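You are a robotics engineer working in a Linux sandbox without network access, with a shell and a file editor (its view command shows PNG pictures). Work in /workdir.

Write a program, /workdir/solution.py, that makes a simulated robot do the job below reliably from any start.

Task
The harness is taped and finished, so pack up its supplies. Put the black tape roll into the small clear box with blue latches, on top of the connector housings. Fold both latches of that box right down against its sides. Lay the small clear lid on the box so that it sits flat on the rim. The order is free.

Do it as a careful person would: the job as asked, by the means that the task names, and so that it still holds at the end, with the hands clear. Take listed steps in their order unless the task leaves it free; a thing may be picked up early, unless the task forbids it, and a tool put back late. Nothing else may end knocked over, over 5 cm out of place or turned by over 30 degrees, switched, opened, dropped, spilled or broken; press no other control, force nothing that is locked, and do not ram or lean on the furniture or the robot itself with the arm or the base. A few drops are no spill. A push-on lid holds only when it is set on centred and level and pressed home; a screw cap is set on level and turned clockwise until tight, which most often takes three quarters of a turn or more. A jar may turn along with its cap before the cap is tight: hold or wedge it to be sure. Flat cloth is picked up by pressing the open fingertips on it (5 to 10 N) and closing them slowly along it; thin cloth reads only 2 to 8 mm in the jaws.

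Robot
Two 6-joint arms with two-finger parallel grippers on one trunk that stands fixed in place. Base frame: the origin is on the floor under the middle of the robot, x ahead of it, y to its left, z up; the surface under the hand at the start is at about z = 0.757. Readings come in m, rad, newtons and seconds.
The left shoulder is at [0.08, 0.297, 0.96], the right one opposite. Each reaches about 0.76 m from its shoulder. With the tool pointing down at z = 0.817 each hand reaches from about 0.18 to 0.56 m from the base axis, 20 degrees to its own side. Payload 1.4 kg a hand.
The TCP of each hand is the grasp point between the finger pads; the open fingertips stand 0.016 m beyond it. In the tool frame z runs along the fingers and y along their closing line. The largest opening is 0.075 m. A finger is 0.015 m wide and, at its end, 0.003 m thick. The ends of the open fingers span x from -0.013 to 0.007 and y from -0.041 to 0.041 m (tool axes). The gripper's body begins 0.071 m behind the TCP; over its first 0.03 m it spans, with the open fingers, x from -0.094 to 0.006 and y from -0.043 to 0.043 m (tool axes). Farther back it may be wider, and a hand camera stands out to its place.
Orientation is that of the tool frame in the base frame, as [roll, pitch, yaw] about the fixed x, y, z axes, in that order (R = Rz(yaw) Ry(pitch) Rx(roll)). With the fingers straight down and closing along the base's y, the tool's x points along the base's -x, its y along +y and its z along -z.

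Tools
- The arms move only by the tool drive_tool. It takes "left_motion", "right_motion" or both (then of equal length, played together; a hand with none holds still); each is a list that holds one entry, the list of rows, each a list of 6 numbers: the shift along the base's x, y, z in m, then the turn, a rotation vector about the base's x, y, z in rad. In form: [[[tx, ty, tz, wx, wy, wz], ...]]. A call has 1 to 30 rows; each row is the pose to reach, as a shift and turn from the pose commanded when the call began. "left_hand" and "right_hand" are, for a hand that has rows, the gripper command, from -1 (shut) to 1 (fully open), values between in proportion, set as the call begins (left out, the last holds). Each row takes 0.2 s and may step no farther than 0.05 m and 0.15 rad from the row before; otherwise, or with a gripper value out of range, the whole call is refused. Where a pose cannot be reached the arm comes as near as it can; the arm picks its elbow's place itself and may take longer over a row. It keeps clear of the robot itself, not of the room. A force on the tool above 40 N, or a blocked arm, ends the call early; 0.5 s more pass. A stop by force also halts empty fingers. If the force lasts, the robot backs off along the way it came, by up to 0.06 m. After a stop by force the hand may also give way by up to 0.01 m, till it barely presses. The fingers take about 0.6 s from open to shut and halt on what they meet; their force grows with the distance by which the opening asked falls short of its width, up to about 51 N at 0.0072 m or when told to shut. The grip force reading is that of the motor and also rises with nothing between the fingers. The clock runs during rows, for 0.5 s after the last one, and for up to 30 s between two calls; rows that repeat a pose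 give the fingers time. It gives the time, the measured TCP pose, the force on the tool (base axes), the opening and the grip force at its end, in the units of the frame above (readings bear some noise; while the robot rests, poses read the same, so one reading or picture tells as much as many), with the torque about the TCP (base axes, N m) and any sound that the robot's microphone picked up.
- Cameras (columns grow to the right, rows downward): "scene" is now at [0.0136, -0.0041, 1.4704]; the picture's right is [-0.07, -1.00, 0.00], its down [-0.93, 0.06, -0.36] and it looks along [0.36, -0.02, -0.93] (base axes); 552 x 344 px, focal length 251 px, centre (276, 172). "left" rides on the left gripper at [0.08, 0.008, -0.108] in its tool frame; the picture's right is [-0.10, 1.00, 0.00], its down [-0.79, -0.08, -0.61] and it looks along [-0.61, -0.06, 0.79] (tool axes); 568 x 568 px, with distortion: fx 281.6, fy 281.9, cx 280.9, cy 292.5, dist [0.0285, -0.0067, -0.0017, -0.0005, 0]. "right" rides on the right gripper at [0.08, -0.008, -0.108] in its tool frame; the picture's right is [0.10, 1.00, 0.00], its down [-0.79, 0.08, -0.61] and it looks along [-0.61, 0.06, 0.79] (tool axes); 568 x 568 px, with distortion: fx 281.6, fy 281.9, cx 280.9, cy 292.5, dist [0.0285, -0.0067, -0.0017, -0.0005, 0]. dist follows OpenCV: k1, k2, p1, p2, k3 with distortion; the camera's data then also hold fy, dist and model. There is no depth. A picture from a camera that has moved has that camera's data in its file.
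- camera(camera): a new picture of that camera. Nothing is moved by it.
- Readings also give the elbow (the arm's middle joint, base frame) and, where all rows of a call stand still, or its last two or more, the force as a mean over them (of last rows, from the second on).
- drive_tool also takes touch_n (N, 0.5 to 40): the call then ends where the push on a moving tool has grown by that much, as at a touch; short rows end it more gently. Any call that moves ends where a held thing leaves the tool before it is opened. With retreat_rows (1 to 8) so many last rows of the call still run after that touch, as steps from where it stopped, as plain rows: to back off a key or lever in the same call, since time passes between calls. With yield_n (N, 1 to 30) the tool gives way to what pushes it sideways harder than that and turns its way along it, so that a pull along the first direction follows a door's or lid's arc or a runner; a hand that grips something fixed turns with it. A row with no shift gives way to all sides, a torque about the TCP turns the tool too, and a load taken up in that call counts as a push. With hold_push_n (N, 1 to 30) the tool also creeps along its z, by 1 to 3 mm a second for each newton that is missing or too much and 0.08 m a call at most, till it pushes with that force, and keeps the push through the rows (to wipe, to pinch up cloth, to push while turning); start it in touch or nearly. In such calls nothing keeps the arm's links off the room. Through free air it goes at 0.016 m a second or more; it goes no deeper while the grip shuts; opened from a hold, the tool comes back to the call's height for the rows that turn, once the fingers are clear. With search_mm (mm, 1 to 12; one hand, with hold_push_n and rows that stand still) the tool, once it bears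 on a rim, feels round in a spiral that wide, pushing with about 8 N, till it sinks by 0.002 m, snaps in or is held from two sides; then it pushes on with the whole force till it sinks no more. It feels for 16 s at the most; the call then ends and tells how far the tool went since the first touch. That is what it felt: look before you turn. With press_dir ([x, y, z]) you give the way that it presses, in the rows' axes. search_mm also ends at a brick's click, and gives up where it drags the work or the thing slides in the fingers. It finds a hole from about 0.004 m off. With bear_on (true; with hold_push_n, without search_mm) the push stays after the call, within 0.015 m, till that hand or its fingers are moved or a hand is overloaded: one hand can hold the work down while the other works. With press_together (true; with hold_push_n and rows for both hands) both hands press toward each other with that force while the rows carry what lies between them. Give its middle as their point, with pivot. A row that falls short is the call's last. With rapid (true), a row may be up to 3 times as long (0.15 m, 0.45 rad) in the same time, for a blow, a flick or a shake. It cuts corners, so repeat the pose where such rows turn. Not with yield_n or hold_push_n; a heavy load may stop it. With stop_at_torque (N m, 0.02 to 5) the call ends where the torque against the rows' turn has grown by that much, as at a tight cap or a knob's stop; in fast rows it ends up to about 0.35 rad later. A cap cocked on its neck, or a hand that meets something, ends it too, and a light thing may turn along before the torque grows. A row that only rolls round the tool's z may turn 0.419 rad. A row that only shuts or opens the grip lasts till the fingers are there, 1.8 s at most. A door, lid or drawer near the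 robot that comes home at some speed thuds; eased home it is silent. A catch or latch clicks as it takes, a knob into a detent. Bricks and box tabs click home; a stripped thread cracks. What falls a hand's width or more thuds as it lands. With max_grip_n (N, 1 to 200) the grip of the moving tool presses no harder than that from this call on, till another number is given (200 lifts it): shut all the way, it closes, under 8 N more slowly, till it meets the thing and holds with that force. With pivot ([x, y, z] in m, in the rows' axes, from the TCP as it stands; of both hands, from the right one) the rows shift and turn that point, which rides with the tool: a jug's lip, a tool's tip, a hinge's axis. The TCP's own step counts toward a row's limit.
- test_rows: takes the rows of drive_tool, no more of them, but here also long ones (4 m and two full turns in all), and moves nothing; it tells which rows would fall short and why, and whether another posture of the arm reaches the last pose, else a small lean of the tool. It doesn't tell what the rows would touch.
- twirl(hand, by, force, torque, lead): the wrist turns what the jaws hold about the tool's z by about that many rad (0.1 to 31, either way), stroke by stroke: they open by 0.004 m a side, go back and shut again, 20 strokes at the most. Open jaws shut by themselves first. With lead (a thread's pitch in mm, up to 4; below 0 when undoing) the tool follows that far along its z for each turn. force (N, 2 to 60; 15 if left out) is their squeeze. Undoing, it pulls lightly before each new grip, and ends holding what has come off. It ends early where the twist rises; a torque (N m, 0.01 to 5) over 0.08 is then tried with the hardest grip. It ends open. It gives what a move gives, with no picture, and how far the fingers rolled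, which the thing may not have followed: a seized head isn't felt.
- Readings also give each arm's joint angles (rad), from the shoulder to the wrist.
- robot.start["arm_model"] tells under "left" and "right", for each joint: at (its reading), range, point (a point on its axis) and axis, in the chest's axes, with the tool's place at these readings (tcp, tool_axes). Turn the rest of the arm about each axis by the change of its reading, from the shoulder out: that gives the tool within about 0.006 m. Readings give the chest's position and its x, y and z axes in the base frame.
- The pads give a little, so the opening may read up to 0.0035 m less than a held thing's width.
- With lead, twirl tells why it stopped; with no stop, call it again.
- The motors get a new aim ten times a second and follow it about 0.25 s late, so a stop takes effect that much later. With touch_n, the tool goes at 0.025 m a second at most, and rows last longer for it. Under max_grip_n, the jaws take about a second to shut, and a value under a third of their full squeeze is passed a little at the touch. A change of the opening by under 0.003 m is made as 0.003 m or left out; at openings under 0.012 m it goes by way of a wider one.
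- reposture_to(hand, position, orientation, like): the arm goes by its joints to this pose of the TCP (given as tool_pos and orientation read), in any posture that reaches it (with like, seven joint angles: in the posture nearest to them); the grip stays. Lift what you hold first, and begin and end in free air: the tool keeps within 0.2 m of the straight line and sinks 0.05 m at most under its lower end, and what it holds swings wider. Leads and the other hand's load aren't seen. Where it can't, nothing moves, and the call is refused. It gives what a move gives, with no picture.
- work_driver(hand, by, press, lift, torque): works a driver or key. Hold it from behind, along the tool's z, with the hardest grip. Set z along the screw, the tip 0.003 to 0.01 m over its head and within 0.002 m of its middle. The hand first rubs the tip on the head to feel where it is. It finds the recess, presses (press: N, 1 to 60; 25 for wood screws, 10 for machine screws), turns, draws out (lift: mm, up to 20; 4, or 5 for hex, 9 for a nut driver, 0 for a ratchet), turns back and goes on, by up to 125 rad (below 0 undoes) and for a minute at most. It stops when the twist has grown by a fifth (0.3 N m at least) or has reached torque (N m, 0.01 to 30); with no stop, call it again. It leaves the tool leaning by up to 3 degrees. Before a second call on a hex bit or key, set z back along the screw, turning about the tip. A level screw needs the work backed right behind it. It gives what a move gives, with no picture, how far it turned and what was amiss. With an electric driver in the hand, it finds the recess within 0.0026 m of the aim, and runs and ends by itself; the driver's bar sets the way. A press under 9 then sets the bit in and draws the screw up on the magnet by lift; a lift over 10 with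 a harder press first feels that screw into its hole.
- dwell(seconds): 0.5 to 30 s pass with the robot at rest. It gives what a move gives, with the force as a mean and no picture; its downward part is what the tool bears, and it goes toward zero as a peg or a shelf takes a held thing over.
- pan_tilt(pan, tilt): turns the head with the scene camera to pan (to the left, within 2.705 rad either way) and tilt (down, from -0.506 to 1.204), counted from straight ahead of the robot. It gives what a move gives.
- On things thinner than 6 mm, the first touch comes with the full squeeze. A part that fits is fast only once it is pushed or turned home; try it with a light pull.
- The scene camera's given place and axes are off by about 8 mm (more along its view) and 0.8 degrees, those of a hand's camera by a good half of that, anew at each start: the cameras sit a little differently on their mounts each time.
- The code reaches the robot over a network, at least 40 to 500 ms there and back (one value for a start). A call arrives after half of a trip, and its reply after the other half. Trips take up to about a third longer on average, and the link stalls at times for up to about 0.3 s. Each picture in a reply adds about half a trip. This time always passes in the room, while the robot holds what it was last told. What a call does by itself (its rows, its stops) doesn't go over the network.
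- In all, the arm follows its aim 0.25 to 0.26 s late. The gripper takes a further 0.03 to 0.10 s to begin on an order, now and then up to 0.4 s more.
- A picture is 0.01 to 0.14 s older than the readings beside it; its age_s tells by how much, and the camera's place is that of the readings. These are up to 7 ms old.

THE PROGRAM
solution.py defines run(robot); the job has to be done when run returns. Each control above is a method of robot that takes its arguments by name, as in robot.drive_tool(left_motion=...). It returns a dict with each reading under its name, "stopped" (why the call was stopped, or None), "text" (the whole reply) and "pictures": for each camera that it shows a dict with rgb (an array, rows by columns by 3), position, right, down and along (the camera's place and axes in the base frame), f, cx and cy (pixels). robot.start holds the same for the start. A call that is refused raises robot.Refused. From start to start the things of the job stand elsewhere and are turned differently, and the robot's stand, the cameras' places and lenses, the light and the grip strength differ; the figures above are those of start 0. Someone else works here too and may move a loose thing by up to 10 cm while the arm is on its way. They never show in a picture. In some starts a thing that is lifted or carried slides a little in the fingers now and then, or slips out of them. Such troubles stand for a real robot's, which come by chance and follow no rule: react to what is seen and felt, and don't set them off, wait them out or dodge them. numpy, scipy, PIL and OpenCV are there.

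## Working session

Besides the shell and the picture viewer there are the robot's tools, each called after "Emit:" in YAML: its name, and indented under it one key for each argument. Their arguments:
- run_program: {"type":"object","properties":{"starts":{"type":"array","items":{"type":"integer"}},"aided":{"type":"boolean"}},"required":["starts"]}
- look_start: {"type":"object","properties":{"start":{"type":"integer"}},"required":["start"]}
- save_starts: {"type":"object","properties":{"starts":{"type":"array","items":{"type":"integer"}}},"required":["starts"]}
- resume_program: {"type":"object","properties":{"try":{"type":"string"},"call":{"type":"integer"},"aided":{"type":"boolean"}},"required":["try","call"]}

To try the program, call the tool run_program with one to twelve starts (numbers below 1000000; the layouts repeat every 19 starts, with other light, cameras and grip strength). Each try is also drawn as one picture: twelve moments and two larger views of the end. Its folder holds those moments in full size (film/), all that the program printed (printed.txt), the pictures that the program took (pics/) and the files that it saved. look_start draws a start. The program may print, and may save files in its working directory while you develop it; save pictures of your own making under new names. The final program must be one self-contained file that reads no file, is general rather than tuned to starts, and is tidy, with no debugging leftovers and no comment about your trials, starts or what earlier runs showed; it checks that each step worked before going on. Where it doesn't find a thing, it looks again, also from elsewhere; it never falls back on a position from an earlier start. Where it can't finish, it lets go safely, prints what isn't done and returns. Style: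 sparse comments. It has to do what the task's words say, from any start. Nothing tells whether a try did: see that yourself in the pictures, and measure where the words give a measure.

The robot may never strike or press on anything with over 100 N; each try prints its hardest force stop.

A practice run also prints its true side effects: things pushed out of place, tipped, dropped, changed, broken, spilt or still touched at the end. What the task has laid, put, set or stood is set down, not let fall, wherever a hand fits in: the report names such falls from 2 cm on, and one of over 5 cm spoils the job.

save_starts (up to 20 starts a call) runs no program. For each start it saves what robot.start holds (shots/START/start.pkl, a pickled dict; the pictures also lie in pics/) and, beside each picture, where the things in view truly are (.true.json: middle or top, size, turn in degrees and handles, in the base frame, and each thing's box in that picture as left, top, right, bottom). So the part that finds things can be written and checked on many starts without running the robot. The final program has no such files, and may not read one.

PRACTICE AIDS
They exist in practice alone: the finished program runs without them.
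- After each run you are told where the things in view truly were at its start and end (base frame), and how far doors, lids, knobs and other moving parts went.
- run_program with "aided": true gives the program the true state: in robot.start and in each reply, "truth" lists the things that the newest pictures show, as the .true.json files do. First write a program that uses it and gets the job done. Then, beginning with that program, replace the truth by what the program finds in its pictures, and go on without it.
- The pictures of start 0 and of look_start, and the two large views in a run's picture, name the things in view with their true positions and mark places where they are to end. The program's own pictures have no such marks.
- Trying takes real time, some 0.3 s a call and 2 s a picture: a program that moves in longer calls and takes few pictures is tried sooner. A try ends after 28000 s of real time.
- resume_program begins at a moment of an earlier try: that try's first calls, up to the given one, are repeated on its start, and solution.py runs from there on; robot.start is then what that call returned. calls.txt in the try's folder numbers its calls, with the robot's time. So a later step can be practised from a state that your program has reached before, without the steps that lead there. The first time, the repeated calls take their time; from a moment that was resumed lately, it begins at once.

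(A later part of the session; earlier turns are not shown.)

View /workdir/dev/a.png

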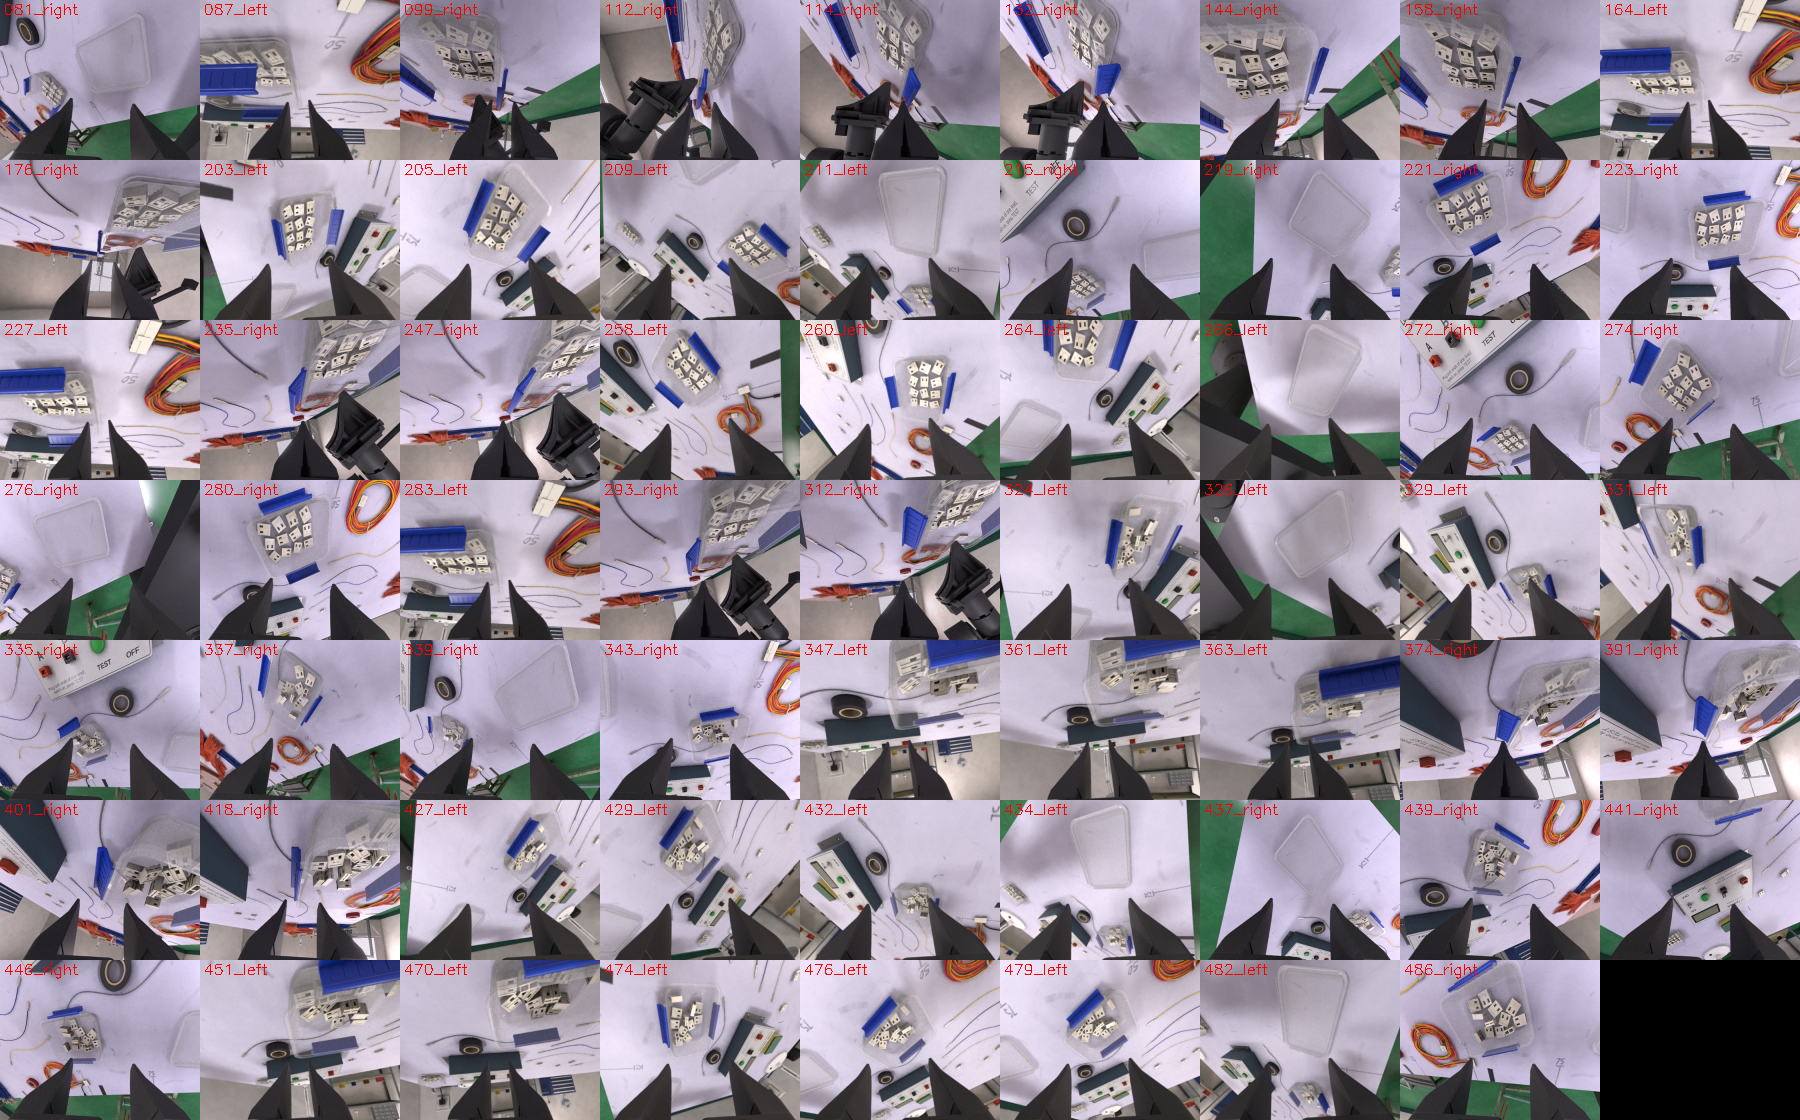

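```bash
cd /workdir && ls && ls runs | tail -12 && cmp solution.py dev/final_v3.py && echo same && wc -l solution.py src/*.py
```

```text
cal
dev
pics
runs
shots
solution.py
src
start0
072_start425
072_start426
072_start427
072_start428
072_start429
073_start500
073_start501
073_start502
073_start503
073_start504
073_start505
073_start506
same
  2035 solution.py
    68 src/a_geom.py
    99 src/b_kin.py
    75 src/c_body.py
   122 src/d_view.py
   249 src/e_calib.py
   250 src/f_box.py
   225 src/g_things.py
   243 src/h_rig.py
   260 src/i_plan.py
   464 src/j_job.py
  4090 total
```

```bash
cd /workdir && cat src/h_rig.py
```

```text
# ---------------------------------------------------------------- moving the arms

STICTION = np.array([0.004, 0.014, 0.008, 0.005, 0.004, 0.006])  # rad by which each joint trails its aim
ROW_SHIFT, ROW_TURN, WIDEST = 0.04, 0.12, 0.075
NO_LOAD = np.zeros((0, 4))


class Setback(Exception):
    """A step that did not go as planned."""


def apart(a, b):
    """Distance and angle between two poses."""
    return np.linalg.norm(a[0] - b[0]), np.linalg.norm(rotvec(a[1] @ b[1].T))


def between(a, b, share):
    return a[0] + share * (b[0] - a[0]), rot(share * rotvec(b[1] @ a[1].T)) @ a[1]


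def line(a, b, step):
    distance, angle = apart(a, b)
    n = int(max(1, np.ceil(distance / step), np.ceil(angle / (ROW_TURN * min(1, 0.3 + step / ROW_SHIFT)))))
    return [between(a, b, (i + 1) / n) for i in range(n)]


def joint_path(route, step):
    return np.concatenate([np.linspace(a, b, 2 + int(np.abs(b - a).max() / step)) for a, b in zip(route, route[1:])])


def tip_of(pose):
    return pose[0] + pose[1] @ TIP


def opening(width):
    return 2 * width / WIDEST - 1


def fell_short(reply):
    for distance, angle in re.findall(r"short by ([\d.]+) m and ([\d.]+) rad", reply["text"]):
        if float(distance) > 0.01 or float(angle) > 0.08:
            return "out of reach"
    return None


class Arm:
    """One arm. Its methods take and give true poses; `read` and `aim` are poses as the motors have them."""

    def __init__(self, rig, name):
        start = rig.robot.start
        self.rig, self.name, self.side = rig, name, 1 if name == "left" else -1
        self.chain = Chain(start["arm_model"][name], np.array(start["chest position"]))
        self.q, self.slack = np.array(start[name + "_joint angles"])[JOINTS], np.zeros(6)
        self.update(start)
        self.aim = self.read
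        self.load = NO_LOAD  # balls in the tool frame
        self.shunned = []  # postures in which a step went wrong
        self.rest = self.joints_for((np.array([0.2, 0.5 * self.side, 1.0]), tool(0.5 * self.side)))

    def update(self, reply):
        if self.name + "_tool_pos" not in reply:
            return
        q = np.array(reply[self.name + "_joint angles"])[JOINTS]
        self.slack = np.where(np.abs(q - self.q) > 0.0015, np.sign(q - self.q), self.slack)
        self.q = q
        self.read = (np.array(reply[self.name + "_tool_pos"]),
                     Rotation.from_euler("xyz", reply[self.name + "_orientation"]).as_matrix())
        self.width = reply[self.name + "_width"]

    @property
    def pose(self):
        return self.chain.carry(self.q, self.slack, *self.read)[:2]

    @property
    def tip(self):
        return tip_of(self.pose)

    def joints_for(self, pose):
        q = self.chain.reading(*pose)
        if self.chain.room(q) < -0.03:
            raise Setback(f"a pose is out of the {self.name} arm's reach")
        return q

    def aimed_joints(self):
        q = self.chain.solve(*self.aim)
        return self.q if np.isnan(q).any() else q

    def drive(self, aims, grip=None, **options):
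        """Run through aims."""
        aims = list(aims)
        if grip is not None:
            options[self.name + "_hand"] = float(grip)
        while aims:
            p, R = self.aim
            n = next((i for i, aim in enumerate(aims[:30]) if apart(aim, self.aim)[1] > 1.4), 30)
            part, aims = aims[:n], aims[n:]
            rows = [np.r_[a[0] - p, rotvec(a[1] @ R.T)].tolist() for a in part]
            reply = self.rig.call("drive_tool", **{self.name + "_motion": [rows]}, **options)
            self.aim = part[-1]
            if reason := reply["stopped"] or fell_short(reply):
                self.aim = self.read
                if "left the tool" not in reason:
                    raise Setback(f"the {self.name} arm did not get through: {reason}")
                if len(self.load):
                    self.load = NO_LOAD
                    raise Setback(f"a thing slipped from the {self.name} hand")
                aims = line(self.aim, part[-1], 0.003) + aims  # a latch that gives way feels like a loss

    def astray(self):
        distance, angle = apart(self.aim, self.read)
        return distance > 0.018 or angle > 0.06

    def glide(self, *goals, pace=1.0, grip=None):
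        """Move the aim through joint angles along straight lines of the joints."""
        aims, last = [], self.aim
        path = self.chain.frames(joint_path([self.aimed_joints(), *goals], 0.02 * pace))
        for i, aim in enumerate(zip(*path[:2])):
            distance, angle = apart(aim, last)
            if i == len(path[0]) - 1 or distance > 0.7 * pace * ROW_SHIFT or angle > 0.7 * pace * ROW_TURN:
                aims += line(last, aim, ROW_SHIFT)
                last = aim
        self.drive(aims + [last], grip)

    def balls(self, q):
        centres, radii = arm_balls(self.chain, q, self.width)
        p, R = self.chain.frames(q + self.chain.bend(q))[:2]
        load = (p + self.chain.error[FOOT_SHIFT])[..., None, :] + self.load[:, :3] @ np.swapaxes(R, -1, -2)
        return np.concatenate([load, centres], -2), np.r_[self.load[:, 3], radii]

    def clearance(self, q, blocks):
        other, balls = self.rig.other(self), self.balls(q)
        return np.min([block_gap(some(balls, slice(-UPPER_ARM)), blocks), own_gap(balls),
                       gap(balls, other.balls(other.q)), gap(balls, other.balls(other.aimed_joints()))], axis=0)

    def travel(self, goal, blocks, grip=None):
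        """Go to read joint angles, rising and swinging aside to keep clear of the blocks and the other arm."""
        if self.astray():
            self.aim = self.read
        rise, swing = -np.eye(6)[1], self.side * self.chain.axes[0, 2] * np.eye(6)[0]
        exits = [np.array([up * rise]) for up in (0, 0.05, 0.12, 0.25, 0.5)]
        exits += [np.array([0.1 * rise + first * swing, 0.25 * rise + 0.4 * swing]) for first in (0, 0.15)]
        routes = [[self.q, *self.q + first, *via, *goal + last[::-1], goal]
                  for via in ([], [self.rest]) for first in exits for last in exits]
        routes.sort(key=lambda route: np.abs(np.diff(route, axis=0))[:, :3].sum())
        detours = [[self.q, self.q + first, self.q + first + 0.2 * rise, goal + last + 0.2 * rise, goal]
                   for first, last in self.rig.rng.normal(0, [[0.15], [0.05]], (100, 2, 6))]
        best = -np.inf, None
        for i, route in enumerate(routes + detours, 1):
            path = joint_path(route, 0.03)
            clear, places = self.clearance(path, blocks), self.chain.frames(path)[0]
            need = np.min([clear[k] - 0.003 + 0.25 * np.linalg.norm(places - places[k], axis=1) for k in (0, -1)], 0)
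            spare = (clear - np.minimum(need, 0.04)).min()
            if spare > best[0] and self.chain.room(path).min() > min(0, self.chain.room(self.q)) - 0.01:
                best = spare, route
            if best[0] >= (0 if i < len(routes) else -0.01):
                break
        if best[0] < -0.015:
            raise Setback(f"there is no clear way for the {self.name} arm")
        arrival = next((goal - q for q in best[1][::-1] if (q != goal).any()), 0.0)
        self.glide(*best[1][1:-2], *best[1][-2:] + STICTION * np.clip(arrival / 0.02, -1, 1), grip=grip)

    def push(self, q, force, pace=0.25):
        """Aim so that the fingertips, once at joint angles q, push with a force."""
        self.glide(self.chain.strained(q, force), pace=pace)

    def aims_for(self, poses, step):
        aims, last, q = [], self.aim, self.q
        for pose in poses:
            new = self.joints_for(pose)
            aim = self.chain.frames(new + STICTION * np.clip((new - q) / 0.01, -1, 1))[:2]
            aims += line(last, aim, step)
            last, q = aim, new
        return aims

    def slide(self, *poses, step=0.02, grip=None):
        """Go through poses along straight lines."""
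        self.drive(self.aims_for(poses, step), grip)

    def withdraw(self, shift):
        goal = shifted(self.pose, shift)
        if self.chain.room(self.chain.reading(*goal)) < 0:
            self.glide(self.q - 2 * shift[2] * np.eye(6)[1], pace=0.5)
        else:
            self.slide(goal, step=0.01)

    def shut(self, force, width=0.0):
        self.drive([self.aim] * 7, opening(width), max_grip_n=force)

    def open(self, width):
        self.drive([self.aim] * 3, opening(min(width, WIDEST)))

    def relax(self):
        """Take back a push. The robot may have dropped it already, which shows in the hand's following its aim."""
        q, aimed, place = self.q, self.aimed_joints(), self.read[0]
        strain = place - self.aim[0]
        if np.linalg.norm(strain) > 0.035:
            self.glide(aimed + (q - aimed) * 0.028 / np.linalg.norm(strain), pace=0.25)
            LOG('eased', self, (np.linalg.norm(strain), (self.read[0] - place) @ unit(strain)))
            if (self.read[0] - place) @ unit(strain) > 0.013:
                self.aim = self.read
        self.glide(q, pace=0.25)

    def settle(self, pose, tolerance):
        """Work off what the joints' friction leaves of the way to a pose."""
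        goal = self.joints_for(pose)
        for i in range(6):
            distance, angle = apart(self.pose, pose)
            if max(distance, angle / 8) < tolerance * (1 + 0.1 * i * i):
                break
            aimed, miss = self.aimed_joints(), goal - self.q
            way = np.sign(miss) * (np.abs(miss) > 0.0025)
            loose = np.clip(0.7 * STICTION - way * (aimed - self.q), 0, 1.5 * STICTION) * (i < 2)
            aimed = np.clip(aimed + way * (np.abs(miss) + loose), goal - 0.05, goal + 0.05)
            self.drive(line(self.aim, self.chain.frames(aimed)[:2], 0.01))

    def look(self, clear_load=False):
        picture = self.rig.call("camera", camera=self.name)["pictures"][self.name]
        return View(picture, self.rig.arms, self, () if clear_load else self.load)


class Rig:
    """The robot with its two arms."""

    def __init__(self, robot):
        self.robot, self.rng = robot, np.random.default_rng(0)
        self.arms = self.left, self.right = [Arm(self, name) for name in HANDS]

    def call(self, control, **arguments):
        try:
            reply = getattr(self.robot, control)(**arguments)
        except self.robot.Refused as refusal:
            raise Setback(f"{control} was refused: {refusal}") from refusal
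        for arm in self.arms:
            arm.update(reply)
        return reply

    def other(self, arm):
        return self.right if arm is self.left else self.left

    def overview(self):
        return View(self.call("camera", camera="scene")["pictures"]["scene"], self.arms)
```

```bash
cd /workdir && cat src/j_job.py
```

```text
# ---------------------------------------------------------------- the job

ROUNDS = 20
Carried = collections.namedtuple("Carried", "arm thing grasp width held")


class Job:
    def __init__(self, robot):
        self.rig = Rig(robot)
        self.arms, self.rng = self.rig.arms, self.rig.rng
        self.table = WORK_AREA[2]
        self.box = self.home = self.tape = self.lid = self.tester = None
        self.holder = self.carried = self.way = None
        self.tape_greyness = self.lid_contrast = None
        self.at_box = self.packed = self.seen_twice = False
        self.surveyed, self.lost, self.flat, self.false_alarms = [], True, np.zeros(2, bool), 0

    def others(self, apart_from=None, floor=0.012):
        """Obstacles other than the box. The floor allows for the leads and small parts that lie about."""
        absent = (None, apart_from, self.carried and self.carried.thing)
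        things = [thing.obstacle() for thing in (self.tape, self.lid) if thing not in absent]
        return [slab(self.table + floor), CHEST, self.tester, *things]

    def everything(self, apart_from=None, floor=0.012):
        return self.others(apart_from, floor) + self.box.blocks()

    def anything(self):
        """Obstacles while it is not known where things are."""
        return [slab(self.table + 0.06), CHEST]

    def park(self, arm, blocks=None):
        if np.abs(arm.q - arm.rest).max() > 0.1:
            arm.travel(arm.rest, blocks or self.everything())

    def clear_away(self, arm):
        if arm.tip[2] < self.table + 0.085:
            arm.relax()
            if not len(arm.load):
                arm.open(arm.width + 0.02)
                arm.withdraw(-0.025 * arm.pose[1][:, 2])
            arm.withdraw(max(self.table + 0.095 - arm.tip[2], 0.01) * Z)
        if not len(arm.load):
            self.park(arm, self.anything())

    def let_go(self):
        """Open, raise and park the hands, except that one which carries a thing keeps it."""
        if self.carried:
            arm, held = self.carried.arm, self.carried.held
            if not len(arm.load) or abs(arm.width - held) > 0.5 * held:
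                self.forget_load()
        for arm in 2 * sorted(self.arms, key=lambda arm: arm is self.holder):
            with contextlib.suppress(Setback):  # the other arm may have to make room first
                self.clear_away(arm)
        self.holder = None

    # ------------------------------------------------------------ looking

    def look_round(self, arm, targets, count, steep=False):
        views = []
        for q in viewpoints(arm, targets, count, self.anything(), self.rng, steep):
            arm.travel(q, self.anything(), 1)
            views.append(arm.look())
        self.park(arm, self.anything())
        return views

    def survey(self):
        """Look at the table from many postures, and fit the arms' errors and the table's height to the pictures."""
        self.rig.call("pan_tilt", pan=0, tilt=0.95)
        box = spot_box([self.rig.overview()], self.table)
        middle = box.centre if box else WORK_AREA
        views = self.look_round(self.rig.left, [middle, middle, WORK_AREA - 0.1 * X], 12)
        views += self.look_round(self.rig.right, [middle, WORK_AREA - [0.12, 0.13, 0], WORK_AREA + [0.07, -0.2, 0]], 15)
        table = calibrate(views, [arm.chain for arm in self.arms])
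        if table is None:
            for arm in self.arms:
                arm.chain.error = ERROR_MEAN.copy()
            raise Setback("the pictures do not fit together")
        self.table, self.surveyed = table, views
        return views

    def places(self):
        return [self.box and self.box.centre, self.tape and self.tape.top, self.lid and self.lid.centre]

    def look_again(self):
        anywhere = [np.r_[self.rng.uniform(0.35, 0.68), self.rng.uniform(-0.4, 0.3), self.table] for _ in range(3)]
        places = 3 * [self.box.centre] if self.carried else self.places()
        targets = [np.r_[place[:2], self.table + 0.01] for place in places if place is not None]
        targets += anywhere if len(targets) < 3 or self.lost else []
        free = [arm for arm in self.arms if not len(arm.load)]
        return [view for arm in free for view in self.look_round(arm, targets, len(targets) + 1, not self.lost)]

    def observe_box(self, views):
        old, box = self.box, find_box(views, self.table, self.box, bare=not (self.packed or self.carried))
        LOG('observe', self, views, box)
        if box is None:
            raise Setback("the box was not found")
        if not old or (np.linalg.norm(box.centre - old.centre) > 0.03 and not self.at_box):
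            self.home = box  # it stays where someone else has put it
        if self.packed:
            self.tape = Tape(following((self.tape.top, DOWN), old, box)[0], self.tape.scale)
        self.flat &= box.folded > FOLDED
        box.folded[self.flat] = np.pi
        self.box, self.at_box = box, False

    def observe_loose_things(self, views):
        if not self.packed:
            self.tape = find_tape(views, self.table, self.box, self.tape)
            self.packed = self.tape and self.box.obstacle()(self.tape.top) < -0.01
            self.tape_greyness = self.tape and self.tape.greyness(views)
        tape = [self.tape.obstacle()] if self.tape else []
        self.tester = self.tester or find_tester(self.surveyed, self.table, tape + [self.box.obstacle()])
        before, covered = self.lid, self.packed and self.tape.greyness(views) > 1.55 * self.tape_greyness
        self.lid = find_lid(views, self.table, self.box, [self.tester] + tape, covered)
        self.lid_contrast = self.lid and self.lid.contrast(views)
        self.seen_twice = self.lid and before and self.lid.matches(before)
        LOG('observed', self, views)
        if not (self.tape and self.lid):
            raise Setback(f"the {'lid' if self.tape else 'tape'} was not found")

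    def observe(self):
        """Find out how everything stands."""
        views = self.look_again() if self.surveyed else self.survey()
        before, self.lost = self.places(), True
        self.observe_box(views)
        LOG('observed' if self.carried else 'nothing', self, views)
        if not self.carried:
            self.observe_loose_things(views)
        if any(old is None or np.linalg.norm(new - old) > 0.008 for old, new in zip(before, self.places())):
            self.false_alarms = 0
        self.lost = False

    def doubt(self, what):
        """A single view disagrees. If that comes again after two full looks found nothing moved, they prevail."""
        self.false_alarms = (self.false_alarms + 1) % 3
        if self.false_alarms:
            raise Setback(what)

    def go_to(self, way):
        arm, other = way.arm, self.rig.other(way.arm)
        self.way = way
        if other is not self.holder:
            self.park(other)
        arm.travel(way.q[0], self.everything(), None if self.carried else opening(way.width))

    def check_box(self, view, folds=(0.02, 0.02)):
        box = self.box.refined([view], [0.004, 0.004, 0.0005, 0.03, 0, *folds])
        LOG('check', self, view, box)
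        if box.fits([view], bare=True):
            self.box = box
        else:
            self.doubt("the box is not as it was expected")

    def come_to(self, way):
        """Bring a hand to the start of a way at the box, look, and return the poses for the box as it stands."""
        old, self.at_box = self.box, bool(self.holder)
        self.go_to(way)
        self.check_box(way.arm.look())
        if np.linalg.norm(self.box.centre - old.centre) > 0.015:
            raise Setback("the box has moved")
        poses, self.at_box = [following(pose, old, self.box) for pose in way.poses], True
        way.arm.settle(poses[0], 0.003)
        return poses

    # ------------------------------------------------------------ the box and its latches

    def take_box(self, way):
        arm, poses = way.arm, self.come_to(way)
        arm.slide(poses[1], step=0.01)
        arm.settle(poses[1], 0.002)
        self.holder = arm
        arm.shut(30)
        LOG('took', self, arm)
        if not 0.001 < arm.width < 0.006:
            raise Setback("the fingers missed the wall of the box")
        return poses

    def leave_box(self):
        if self.holder:
            self.park(self.rig.other(self.holder))
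            arm, self.holder = self.holder, None
            arm.relax()
            arm.open(0.024)
            arm.withdraw(0.04 * Z)

    def move_box(self, centre, yaw):
        self.leave_box()
        goal = Box(np.r_[centre[:2], self.box.centre[2]], yaw, self.box.scale, self.box.folded)
        found = ranked(way for arm in self.arms for way in moving_ways(arm, self.box, self.others(), goal))
        if not found:
            raise Setback("the box cannot be turned")
        arm, grasp = found[0].arm, self.take_box(found[0])[1]
        box = self.box
        stages = [Box(box.centre + s * (goal.centre - box.centre), box.yaw + s * wrap(yaw - box.yaw, np.pi), box.scale,
                      box.folded) for s in np.linspace(0.2, 1, 5)]
        arm.slide(*[following(grasp, box, stage) for stage in stages], step=0.004)
        self.box = stages[-1]
        self.leave_box()
        self.check_box(arm.look())

    def hold_box(self, work, side):
        """Hold the box down so that the other hand can work on a latch. Returns the way of that hand."""
        cost, way, hold = paired(self.arms, work, self.box, self.others(), side)
        if self.holder:
            standing, aimed = (self.holder.balls(q)[0] for q in (self.holder.q, self.holder.aimed_joints()))
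            for option in work(self.rig.other(self.holder), self.box, self.others(), side):
                if option.cost < cost + 1 and arm_gap(option, standing, aimed) > 0.02:
                    return option
        if way is None:
            raise Setback("a latch is out of reach")
        self.leave_box()
        old = self.box
        self.take_box(hold)
        hold.arm.push(hold.arm.q, -HOLD_DOWN * Z)
        LOG('held', self, hold.arm)
        return way._replace(poses=[following(pose, old, self.box) for pose in way.poses])

    def tilt_latch(self, side):
        way = self.hold_box(tilting_ways, side)
        arm = way.arm
        _, *arc, clear = self.come_to(way)
        arm.slide(arc[0], step=0.01)
        arm.settle(arc[0], 0.002)
        arm.shut(50)
        LOG('pinched', self, arm, side)
        if not 0.003 < arm.width < 0.014:
            raise Setback("the fingers missed a latch")
        arm.slide(*arc[1:], step=0.005)
        LOG('tilted', self, arm, side)
        across = arm.pose[1][:, 1]
        self.box = self.box.with_fold(side, np.arctan(-across[2] / (across @ self.box.out(side))))
        arm.relax()
        arm.open(way.width)
        arm.slide(clear)
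        self.check_latch(arm, side, TILTED)

    def sweep_latch(self, side, least):
        way = self.hold_box(sweeping_ways, side)
        arm, holder = way.arm, self.holder
        _, first, _, last, clear = self.come_to(way)
        out, held_at = self.box.out(side), holder.tip
        hub = shifted(last, -SWEEP_RADIUS * spoke(out, SWEEP_END))
        arm.slide(first, step=0.01)
        arm.settle(first, 0.002)
        angle, force, slid = self.box.folded[side] - 0.5, 2.5, 0.0
        while angle < SWEEP_END - 0.2 and force < (23 if angle > 2.2 else 31) and slid > -0.0085:
            goal = shifted(hub, SWEEP_RADIUS * spoke(out, min(angle + 0.35, SWEEP_END - 0.15)))
            outward = np.clip(slid / 0.01, 0, 0.45)  # against the fingertips' sliding toward the hinge
            arm.push(arm.joints_for(goal), force * spoke(out, 0.62 * angle + 2.1 - outward))
            hub, held_at = shifted(hub, (holder.tip - held_at) * [1, 1, 0]), holder.tip
            reached = arm.tip - tip_of(hub) + FLEX * force * Z
            angle, before = np.arccos(np.clip(reached[2] / (SWEEP_RADIUS + 0.003), -1, 1)), angle
            slid = SWEEP_RADIUS * np.sin(angle) - reached @ out
            LOG('press %d a %.0f o %.0f' % (force, np.degrees(angle), 1e3 * reached @ out), self, arm, side)
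            force += 2.5 * (angle < before + 0.12)
        self.box = self.box.with_fold(side, min(angle, SWEEP_END))
        arm.relax()
        arm.withdraw(clear[0] - last[0] + 0.02 * Z)
        self.check_latch(arm, side, least)
        self.leave_box()

    def squeeze_latch(self, side):
        self.leave_box()
        found = [way for arm in self.arms for way in squeezing_ways(arm, self.box, self.others(), side)[:1]]
        if not found:
            raise Setback("a latch is out of reach")
        way = min(found, key=lambda way: way.cost + 0.3 * np.abs(way.q[0] - way.arm.q).max())
        arm = way.arm
        _, bite, rolled, clear = self.come_to(way)
        for _ in range(4):
            arm.slide(bite, step=0.01)
            arm.settle(bite, 0.002)
            arm.shut(100, 0.0145)
            LOG('bite', self, arm, side)
            if arm.width < 0.024:
                break
            arm.slide(rolled, step=0.002)
            LOG('rolled', self, arm, side)
            arm.open(way.width)
        else:
            raise Setback("a latch does not give way")
        self.box = self.box.with_fold(side, max(self.box.folded[side], 2.9))
        arm.open(0.04)
        above_lip = shifted(rolled, 0.008 * Z)
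        arm.slide(above_lip, step=0.01)
        arm.settle(above_lip, 0.0015)
        arm.shut(100)
        LOG('flat', self, arm, side)
        if not 0.008 < arm.width < 0.0145:
            raise Setback("a latch was not squeezed flat")
        self.box, self.flat[side] = self.box.with_fold(side, np.pi), True
        arm.open(0.04)
        arm.slide(clear)
        self.check_box(arm.look())

    def check_latch(self, arm, side, fold):
        self.check_box(arm.look(), 0.02 + 0.2 * np.eye(2)[side])
        if self.box.folded[side] < fold:
            raise Setback("a latch did not go far enough")

    def fold_latches(self):
        while sides := [side for side in (0, 1) if not self.flat[side]]:
            side = min(sides, key=lambda side: latch_cost(self.arms, self.box, self.others(), side))
            if turn := handiest_turn(self.arms, self.box, self.others(), side):
                self.move_box(self.box.centre, self.box.yaw + turn)
            if self.box.folded[side] < TILTED:
                self.tilt_latch(side)
            for enough, least in (SWEPT + 0.3, TILTED), (SWEPT + 0.3, TILTED), (SWEPT, SWEPT):
                if self.box.folded[side] < enough:
                    self.sweep_latch(side, least)
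            self.squeeze_latch(side)

    def box_astray(self):
        return (abs(wrap(self.box.yaw - self.home.yaw, np.pi)) > 0.3
                or np.linalg.norm(self.box.centre - self.home.centre) > 0.03)

    # ------------------------------------------------------------ the tape and the lid

    def reach_for(self, thing, taking_ways, putting_ways):
        """Bring a hand over a thing. Returns its way and what it sees from there."""
        blocks, others = self.everything(thing, -0.005), self.others(thing)
        way = best_taking((way for arm in self.arms for way in taking_ways(arm, thing, blocks)),
                          lambda way: putting_ways(way.arm, thing, way.poses[1], way.width, self.box, others))
        if way is None:
            raise Setback("a thing is out of reach")
        self.go_to(way)
        return way, way.arm.look()

    def pick_up(self, thing, way, poses, force, widths):
        arm, (over, grasp) = way.arm, poses
        arm.settle(over, 0.002)
        arm.slide(between(over, grasp, 0.45), step=0.008)
        arm.settle(between(over, grasp, 0.45), 0.002)
        arm.slide(grasp, step=0.008)
        arm.settle(grasp, 0.0015)
        arm.shut(force)
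        LOG('grasped', self, arm)
        if not widths[0] < arm.width < widths[1]:
            raise Setback("the fingers missed what they were to take")
        p, R = arm.pose
        p = p + (tip_of(grasp) - arm.tip) @ R[:, 1] * R[:, 1]  # the jaws centre the thing between them
        balls = thing.balls()
        arm.load = np.c_[(balls[:, :3] - p) @ R, balls[:, 3]]
        self.carried = Carried(arm, thing, (p, grasp[1]), way.width, arm.width)
        arm.slide(over, step=0.008)

    def way_down(self, putting_ways):
        arm, thing, grasp, width, _ = self.carried
        found = putting_ways(arm, thing, grasp, width, self.box, self.others())
        if not found:
            self.put_back()
            raise Setback("the box is out of reach")
        return found[0]

    def forget_load(self):
        self.carried.arm.load, self.carried = NO_LOAD, None

    def release(self):
        arm, width = self.carried.arm, self.carried.width
        self.forget_load()
        arm.relax()
        arm.slide(shifted(arm.pose, 0.004 * Z), step=ROW_SHIFT, grip=opening(width))  # rising, the tips drag nothing
        arm.open(width)
        arm.withdraw(0.05 * Z)

    def put_back(self):
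        arm, grasp = self.carried.arm, self.carried.grasp
        arm.travel(arm.chain.reading(*shifted(grasp, 0.025 * Z)), self.everything())
        arm.slide(grasp, step=0.005)
        self.release()

    def empty_hands(self):
        if self.carried:
            with contextlib.suppress(Setback):
                self.put_back()
            self.let_go()

    def pack_tape(self):
        if not self.carried:
            old = self.tape
            way, view = self.reach_for(old, tape_taking_ways, tape_putting_ways)
            seen = old.nearby(view, 0.0165)
            LOG('tape', self, view, seen)
            if seen.agreement([view]) > 0.06:
                self.tape = seen
            else:
                self.doubt("the tape is not where it was seen")
            self.pick_up(self.tape, way, [shifted(pose, self.tape.top - old.top) for pose in way.poses], 25,
                         (0.048, 0.072) if way.width == WIDEST else (0.007, 0.026))
        arm, (_, down) = self.carried.arm, self.come_to(self.way_down(tape_putting_ways))
        arm.slide(shifted(down, 0.012 * Z), step=0.015)
        arm.slide(shifted(down, -0.002 * Z), step=0.004)
        arm.settle(down, 0.003)
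        LOG('lowered', self, arm)
        self.release()
        self.tape = Tape(self.box.centre + (HOUSINGS + TAPE_HEIGHT) * Z, self.tape.scale)

    def lay_lid(self):
        if not self.carried:
            if self.lid.box and not self.seen_twice:
                return  # a lid that is on the box is only shifted after a second look
            way, view = self.reach_for(self.lid, lid_taking_ways, lid_putting_ways)
            seen = self.lid.nearby([view], 0.01, 0.06)[1]
            LOG('lid', self, view, (seen.contrast([view]) / self.lid_contrast, seen))
            if not self.lid.box and seen.contrast([view]) < 0.3 * self.lid_contrast:
                self.doubt("the lid is not where it was seen")
            self.pick_up(self.lid, way, way.poses, 25, (0.002, 0.009))
        way = self.way_down(lid_putting_ways)
        arm, down = way.arm, way.poses[1]
        if apart(arm.pose, way.poses[0])[0] > 0.025:
            self.go_to(way)
            view = arm.look(clear_load=True)
            LOG('tape', self, view, self.tape.nearby(view, 0.0045))
            if self.tape.nearby(view, 0.0045).agreement([view]) < 0.03:
                return  # the box cannot be made out through the lid: the other hand has to look first
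        arm.slide(way.poses[0], step=0.005)
        arm.slide(shifted(down, 0.005 * Z), step=0.005)
        arm.settle(shifted(down, 0.005 * Z), 0.001)
        LOG('over', self, arm)
        arm.slide(shifted(down, -0.002 * Z), step=0.002)
        arm.settle(shifted(down, min(arm.pose[0][2] - down[0][2], 0) * Z), 0.001)
        LOG('home', self, arm)
        self.release()
        self.lid = seated(self.box)

    # ------------------------------------------------------------ the whole

    def undone(self):
        """What remains to be done, in order: what is amiss, and the step that mends it."""
        box, covered = self.box, self.lid and self.lid.box
        steps = [(self.flat.all(), "the latches are not both folded down", self.fold_latches),
                 (not box or covered or self.carried or not self.box_astray(), "the box is not back in its place",
                  lambda: self.move_box(self.home.centre, self.home.yaw)),
                 (self.packed, "the tape is not in the box", self.pack_tape),
                 (covered and self.lid.matches(seated(box)), "the lid does not sit on the rim", self.lay_lid)]
        return [step[1:] for step in steps if not step[0]]

    def work(self):
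        """Look, mend the first thing that is amiss, and look again, till all is well or the rounds are spent."""
        for _ in range(ROUNDS):
            try:
                self.way = None
                self.let_go()
                if self.lost:
                    self.empty_hands()
                self.observe()
                if not self.undone():
                    return
                self.undone()[0][1]()
                self.false_alarms = 0
            except (Setback, ValueError, IndexError, cv2.error) as setback:
                print(f"Setback: {setback}.")
                if self.way:
                    self.way.arm.shunned.append(self.way.q[0])
        self.let_go()
        self.empty_hands()


def run(robot):
    job = Job(robot)
    job.work()
    for amiss, _ in job.undone():
        print(f"Not done: {amiss}.")
```

```bash
cd /workdir && ls runs/073_start501 && cat runs/073_start501/printed.txt && sed -n 300,330p runs/073_start501/calls.txt | cut -c1-400; cat dev/build.sh dev/final.sh
```

```text
calls.txt
film
film.png
pics
printed.txt
solution.py
Setback: a pose is out of the right arm's reach.
Setback: the box is not as it was expected.
Setback: the left arm did not get through: out of reach.
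300 603.9 s camera
301 608.8 s drive_tool
302 620.7 s drive_tool
303 623.7 s drive_tool
304 623.9 s camera
305 625.2 s drive_tool
306 626.1 s drive_tool
307 627.0 s drive_tool
308 628.5 s drive_tool
309 629.6 s drive_tool
310 630.5 s drive_tool
311 631.4 s drive_tool
312 634.1 s drive_tool
313 637.6 s drive_tool
314 638.7 s drive_tool
315 640.1 s drive_tool
316 642.0 s drive_tool
317 642.2 s camera
318 644.1 s drive_tool
319 644.2 s camera
320 645.4 s drive_tool
321 646.5 s drive_tool
322 648.1 s drive_tool
323 649.0 s drive_tool
324 649.9 s drive_tool
325 650.8 s drive_tool
326 651.7 s drive_tool
327 654.6 s drive_tool
328 658.3 s drive_tool
329 664.2 s drive_tool
330 664.4 s camera
#!/bin/bash
# dev/build.sh xN : experiment build
cd /workdir; cat src/[a-z]_*.py dev/x_common.py dev/$1.py > solution.py; python3 -c "import ast;ast.parse(open('solution.py').read())"
#!/bin/bash
cd /workdir; cat src/[a-z]_*.py | grep -v "^\s*LOG(" > solution.py; python3 -c "import ast;ast.parse(open('solution.py').read())"; awk 'length>120{print FILENAME": "FNR": "length}' solution.py; wc -l solution.py
```

```bash
cd /workdir && ls runs/073_start501/pics | grep png | tr '\n' ' ' | cut -c1-3000; echo; grep -n camera runs/073_start501/calls.txt | awk '{print $1,$2}' | tr '\n' ';' | cut -c1-3000
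```

```text
000_left.png 000_right.png 000_scene.png 005_scene.png 009_left.png 011_left.png 013_left.png 016_left.png 018_left.png 021_left.png 023_left.png 026_left.png 028_left.png 031_left.png 033_left.png 039_left.png 045_right.png 047_right.png 050_right.png 052_right.png 055_right.png 057_right.png 060_right.png 064_right.png 066_right.png 069_right.png 071_right.png 074_right.png 076_right.png 078_right.png 081_right.png 087_left.png 099_right.png 112_right.png 114_right.png 132_right.png 144_right.png 158_right.png 164_left.png 176_right.png 203_left.png 205_left.png 209_left.png 211_left.png 215_right.png 219_right.png 221_right.png 223_right.png 227_left.png 235_right.png 247_right.png 258_left.png 260_left.png 264_left.png 266_left.png 272_right.png 274_right.png 276_right.png 280_right.png 283_left.png 293_right.png 312_right.png 324_left.png 326_left.png 329_left.png 331_left.png 335_right.png 337_right.png 339_right.png 343_right.png 347_left.png 361_left.png 363_left.png 374_right.png 391_right.png 401_right.png 418_right.png 427_left.png 429_left.png 432_left.png 434_left.png 437_right.png 439_right.png 441_right.png 446_right.png 451_left.png 470_left.png 474_left.png 476_left.png 479_left.png 482_left.png 486_right.png 488_right.png 492_right.png 494_right.png 497_right.png 508_right.png 529_left.png 531_left.png 534_left.png 536_left.png 539_right.png 542_right.png 544_right.png 549_right.png 552_right.png 563_right.png 565_left.png 567_left.png 569_left.png 574_left.png 589_left.png 591_left.png 594_left.png 596_left.png 601_right.png 603_right.png 606_right.png 608_right.png 

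4:4 9.5;7:7 15.6;9:9 17.5;11:11 19.9;13:13 22.3;15:15 24.9;17:17 29.1;19:19 32.0;21:21 35.6;23:23 39.4;25:25 42.5;27:27 44.7;31:31 54.3;35:35 68.2;37:37 70.5;39:39 73.3;41:41 76.1;43:43 78.7;45:45 81.4;47:47 84.4;50:50 90.3;52:52 93.5;54:54 95.6;56:56 97.6;58:58 100.9;60:60 103.6;62:62 106.0;64:64 109.8;68:68 151.5;78:78 170.6;90:90 188.7;92:92 191.8;108:108 213.3;118:118 241.6;131:131 259.2;136:136 274.2;147:147 292.7;171:171 340.4;173:173 343.2;176:176 349.0;178:178 351.6;182:182 364.0;185:185 371.5;187:187 374.9;189:189 377.2;192:192 390.7;200:200 408.2;211:211 421.3;221:221 446.2;223:223 448.8;226:226 456.1;228:228 459.1;234:234 473.1;236:236 475.3;238:238 478.4;241:241 486.1;244:244 499.9;253:253 516.8;271:271 540.4;282:282 568.1;284:284 571.5;287:287 577.5;289:289 580.1;293:293 591.6;295:295 594.2;297:297 597.0;300:300 603.9;304:304 623.9;317:317 642.2;319:319 644.2;330:330 664.4;346:346 684.8;355:355 711.7;372:372 734.3;380:380 752.2;382:382 754.2;385:385 760.6;387:387 763.0;390:390 773.4;392:392 776.5;394:394 779.3;398:398 789.1;403:403 805.3;421:421 829.2;425:425 842.5;427:427 845.4;430:430 847.6;433:433 853.4;437:437 866.3;439:439 869.1;442:442 875.9;444:444 878.7;447:447 891.0;458:458 906.5;478:478 938.7;480:480 940.6;483:483 947.3;485:485 950.1;488:488 959.9;491:491 964.7;493:493 967.1;497:497 975.5;500:500 987.6;511:511 1005.5;513:513 1011.0;515:515 1015.1;517:517 1017.5;521:521 1025.9;536:536 1057.0;538:538 1059.0;541:541 1067.0;543:543 1069.1;547:547 1081.4;549:549 1084.0;552:552 1090.8;554:554 1092.7;
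```

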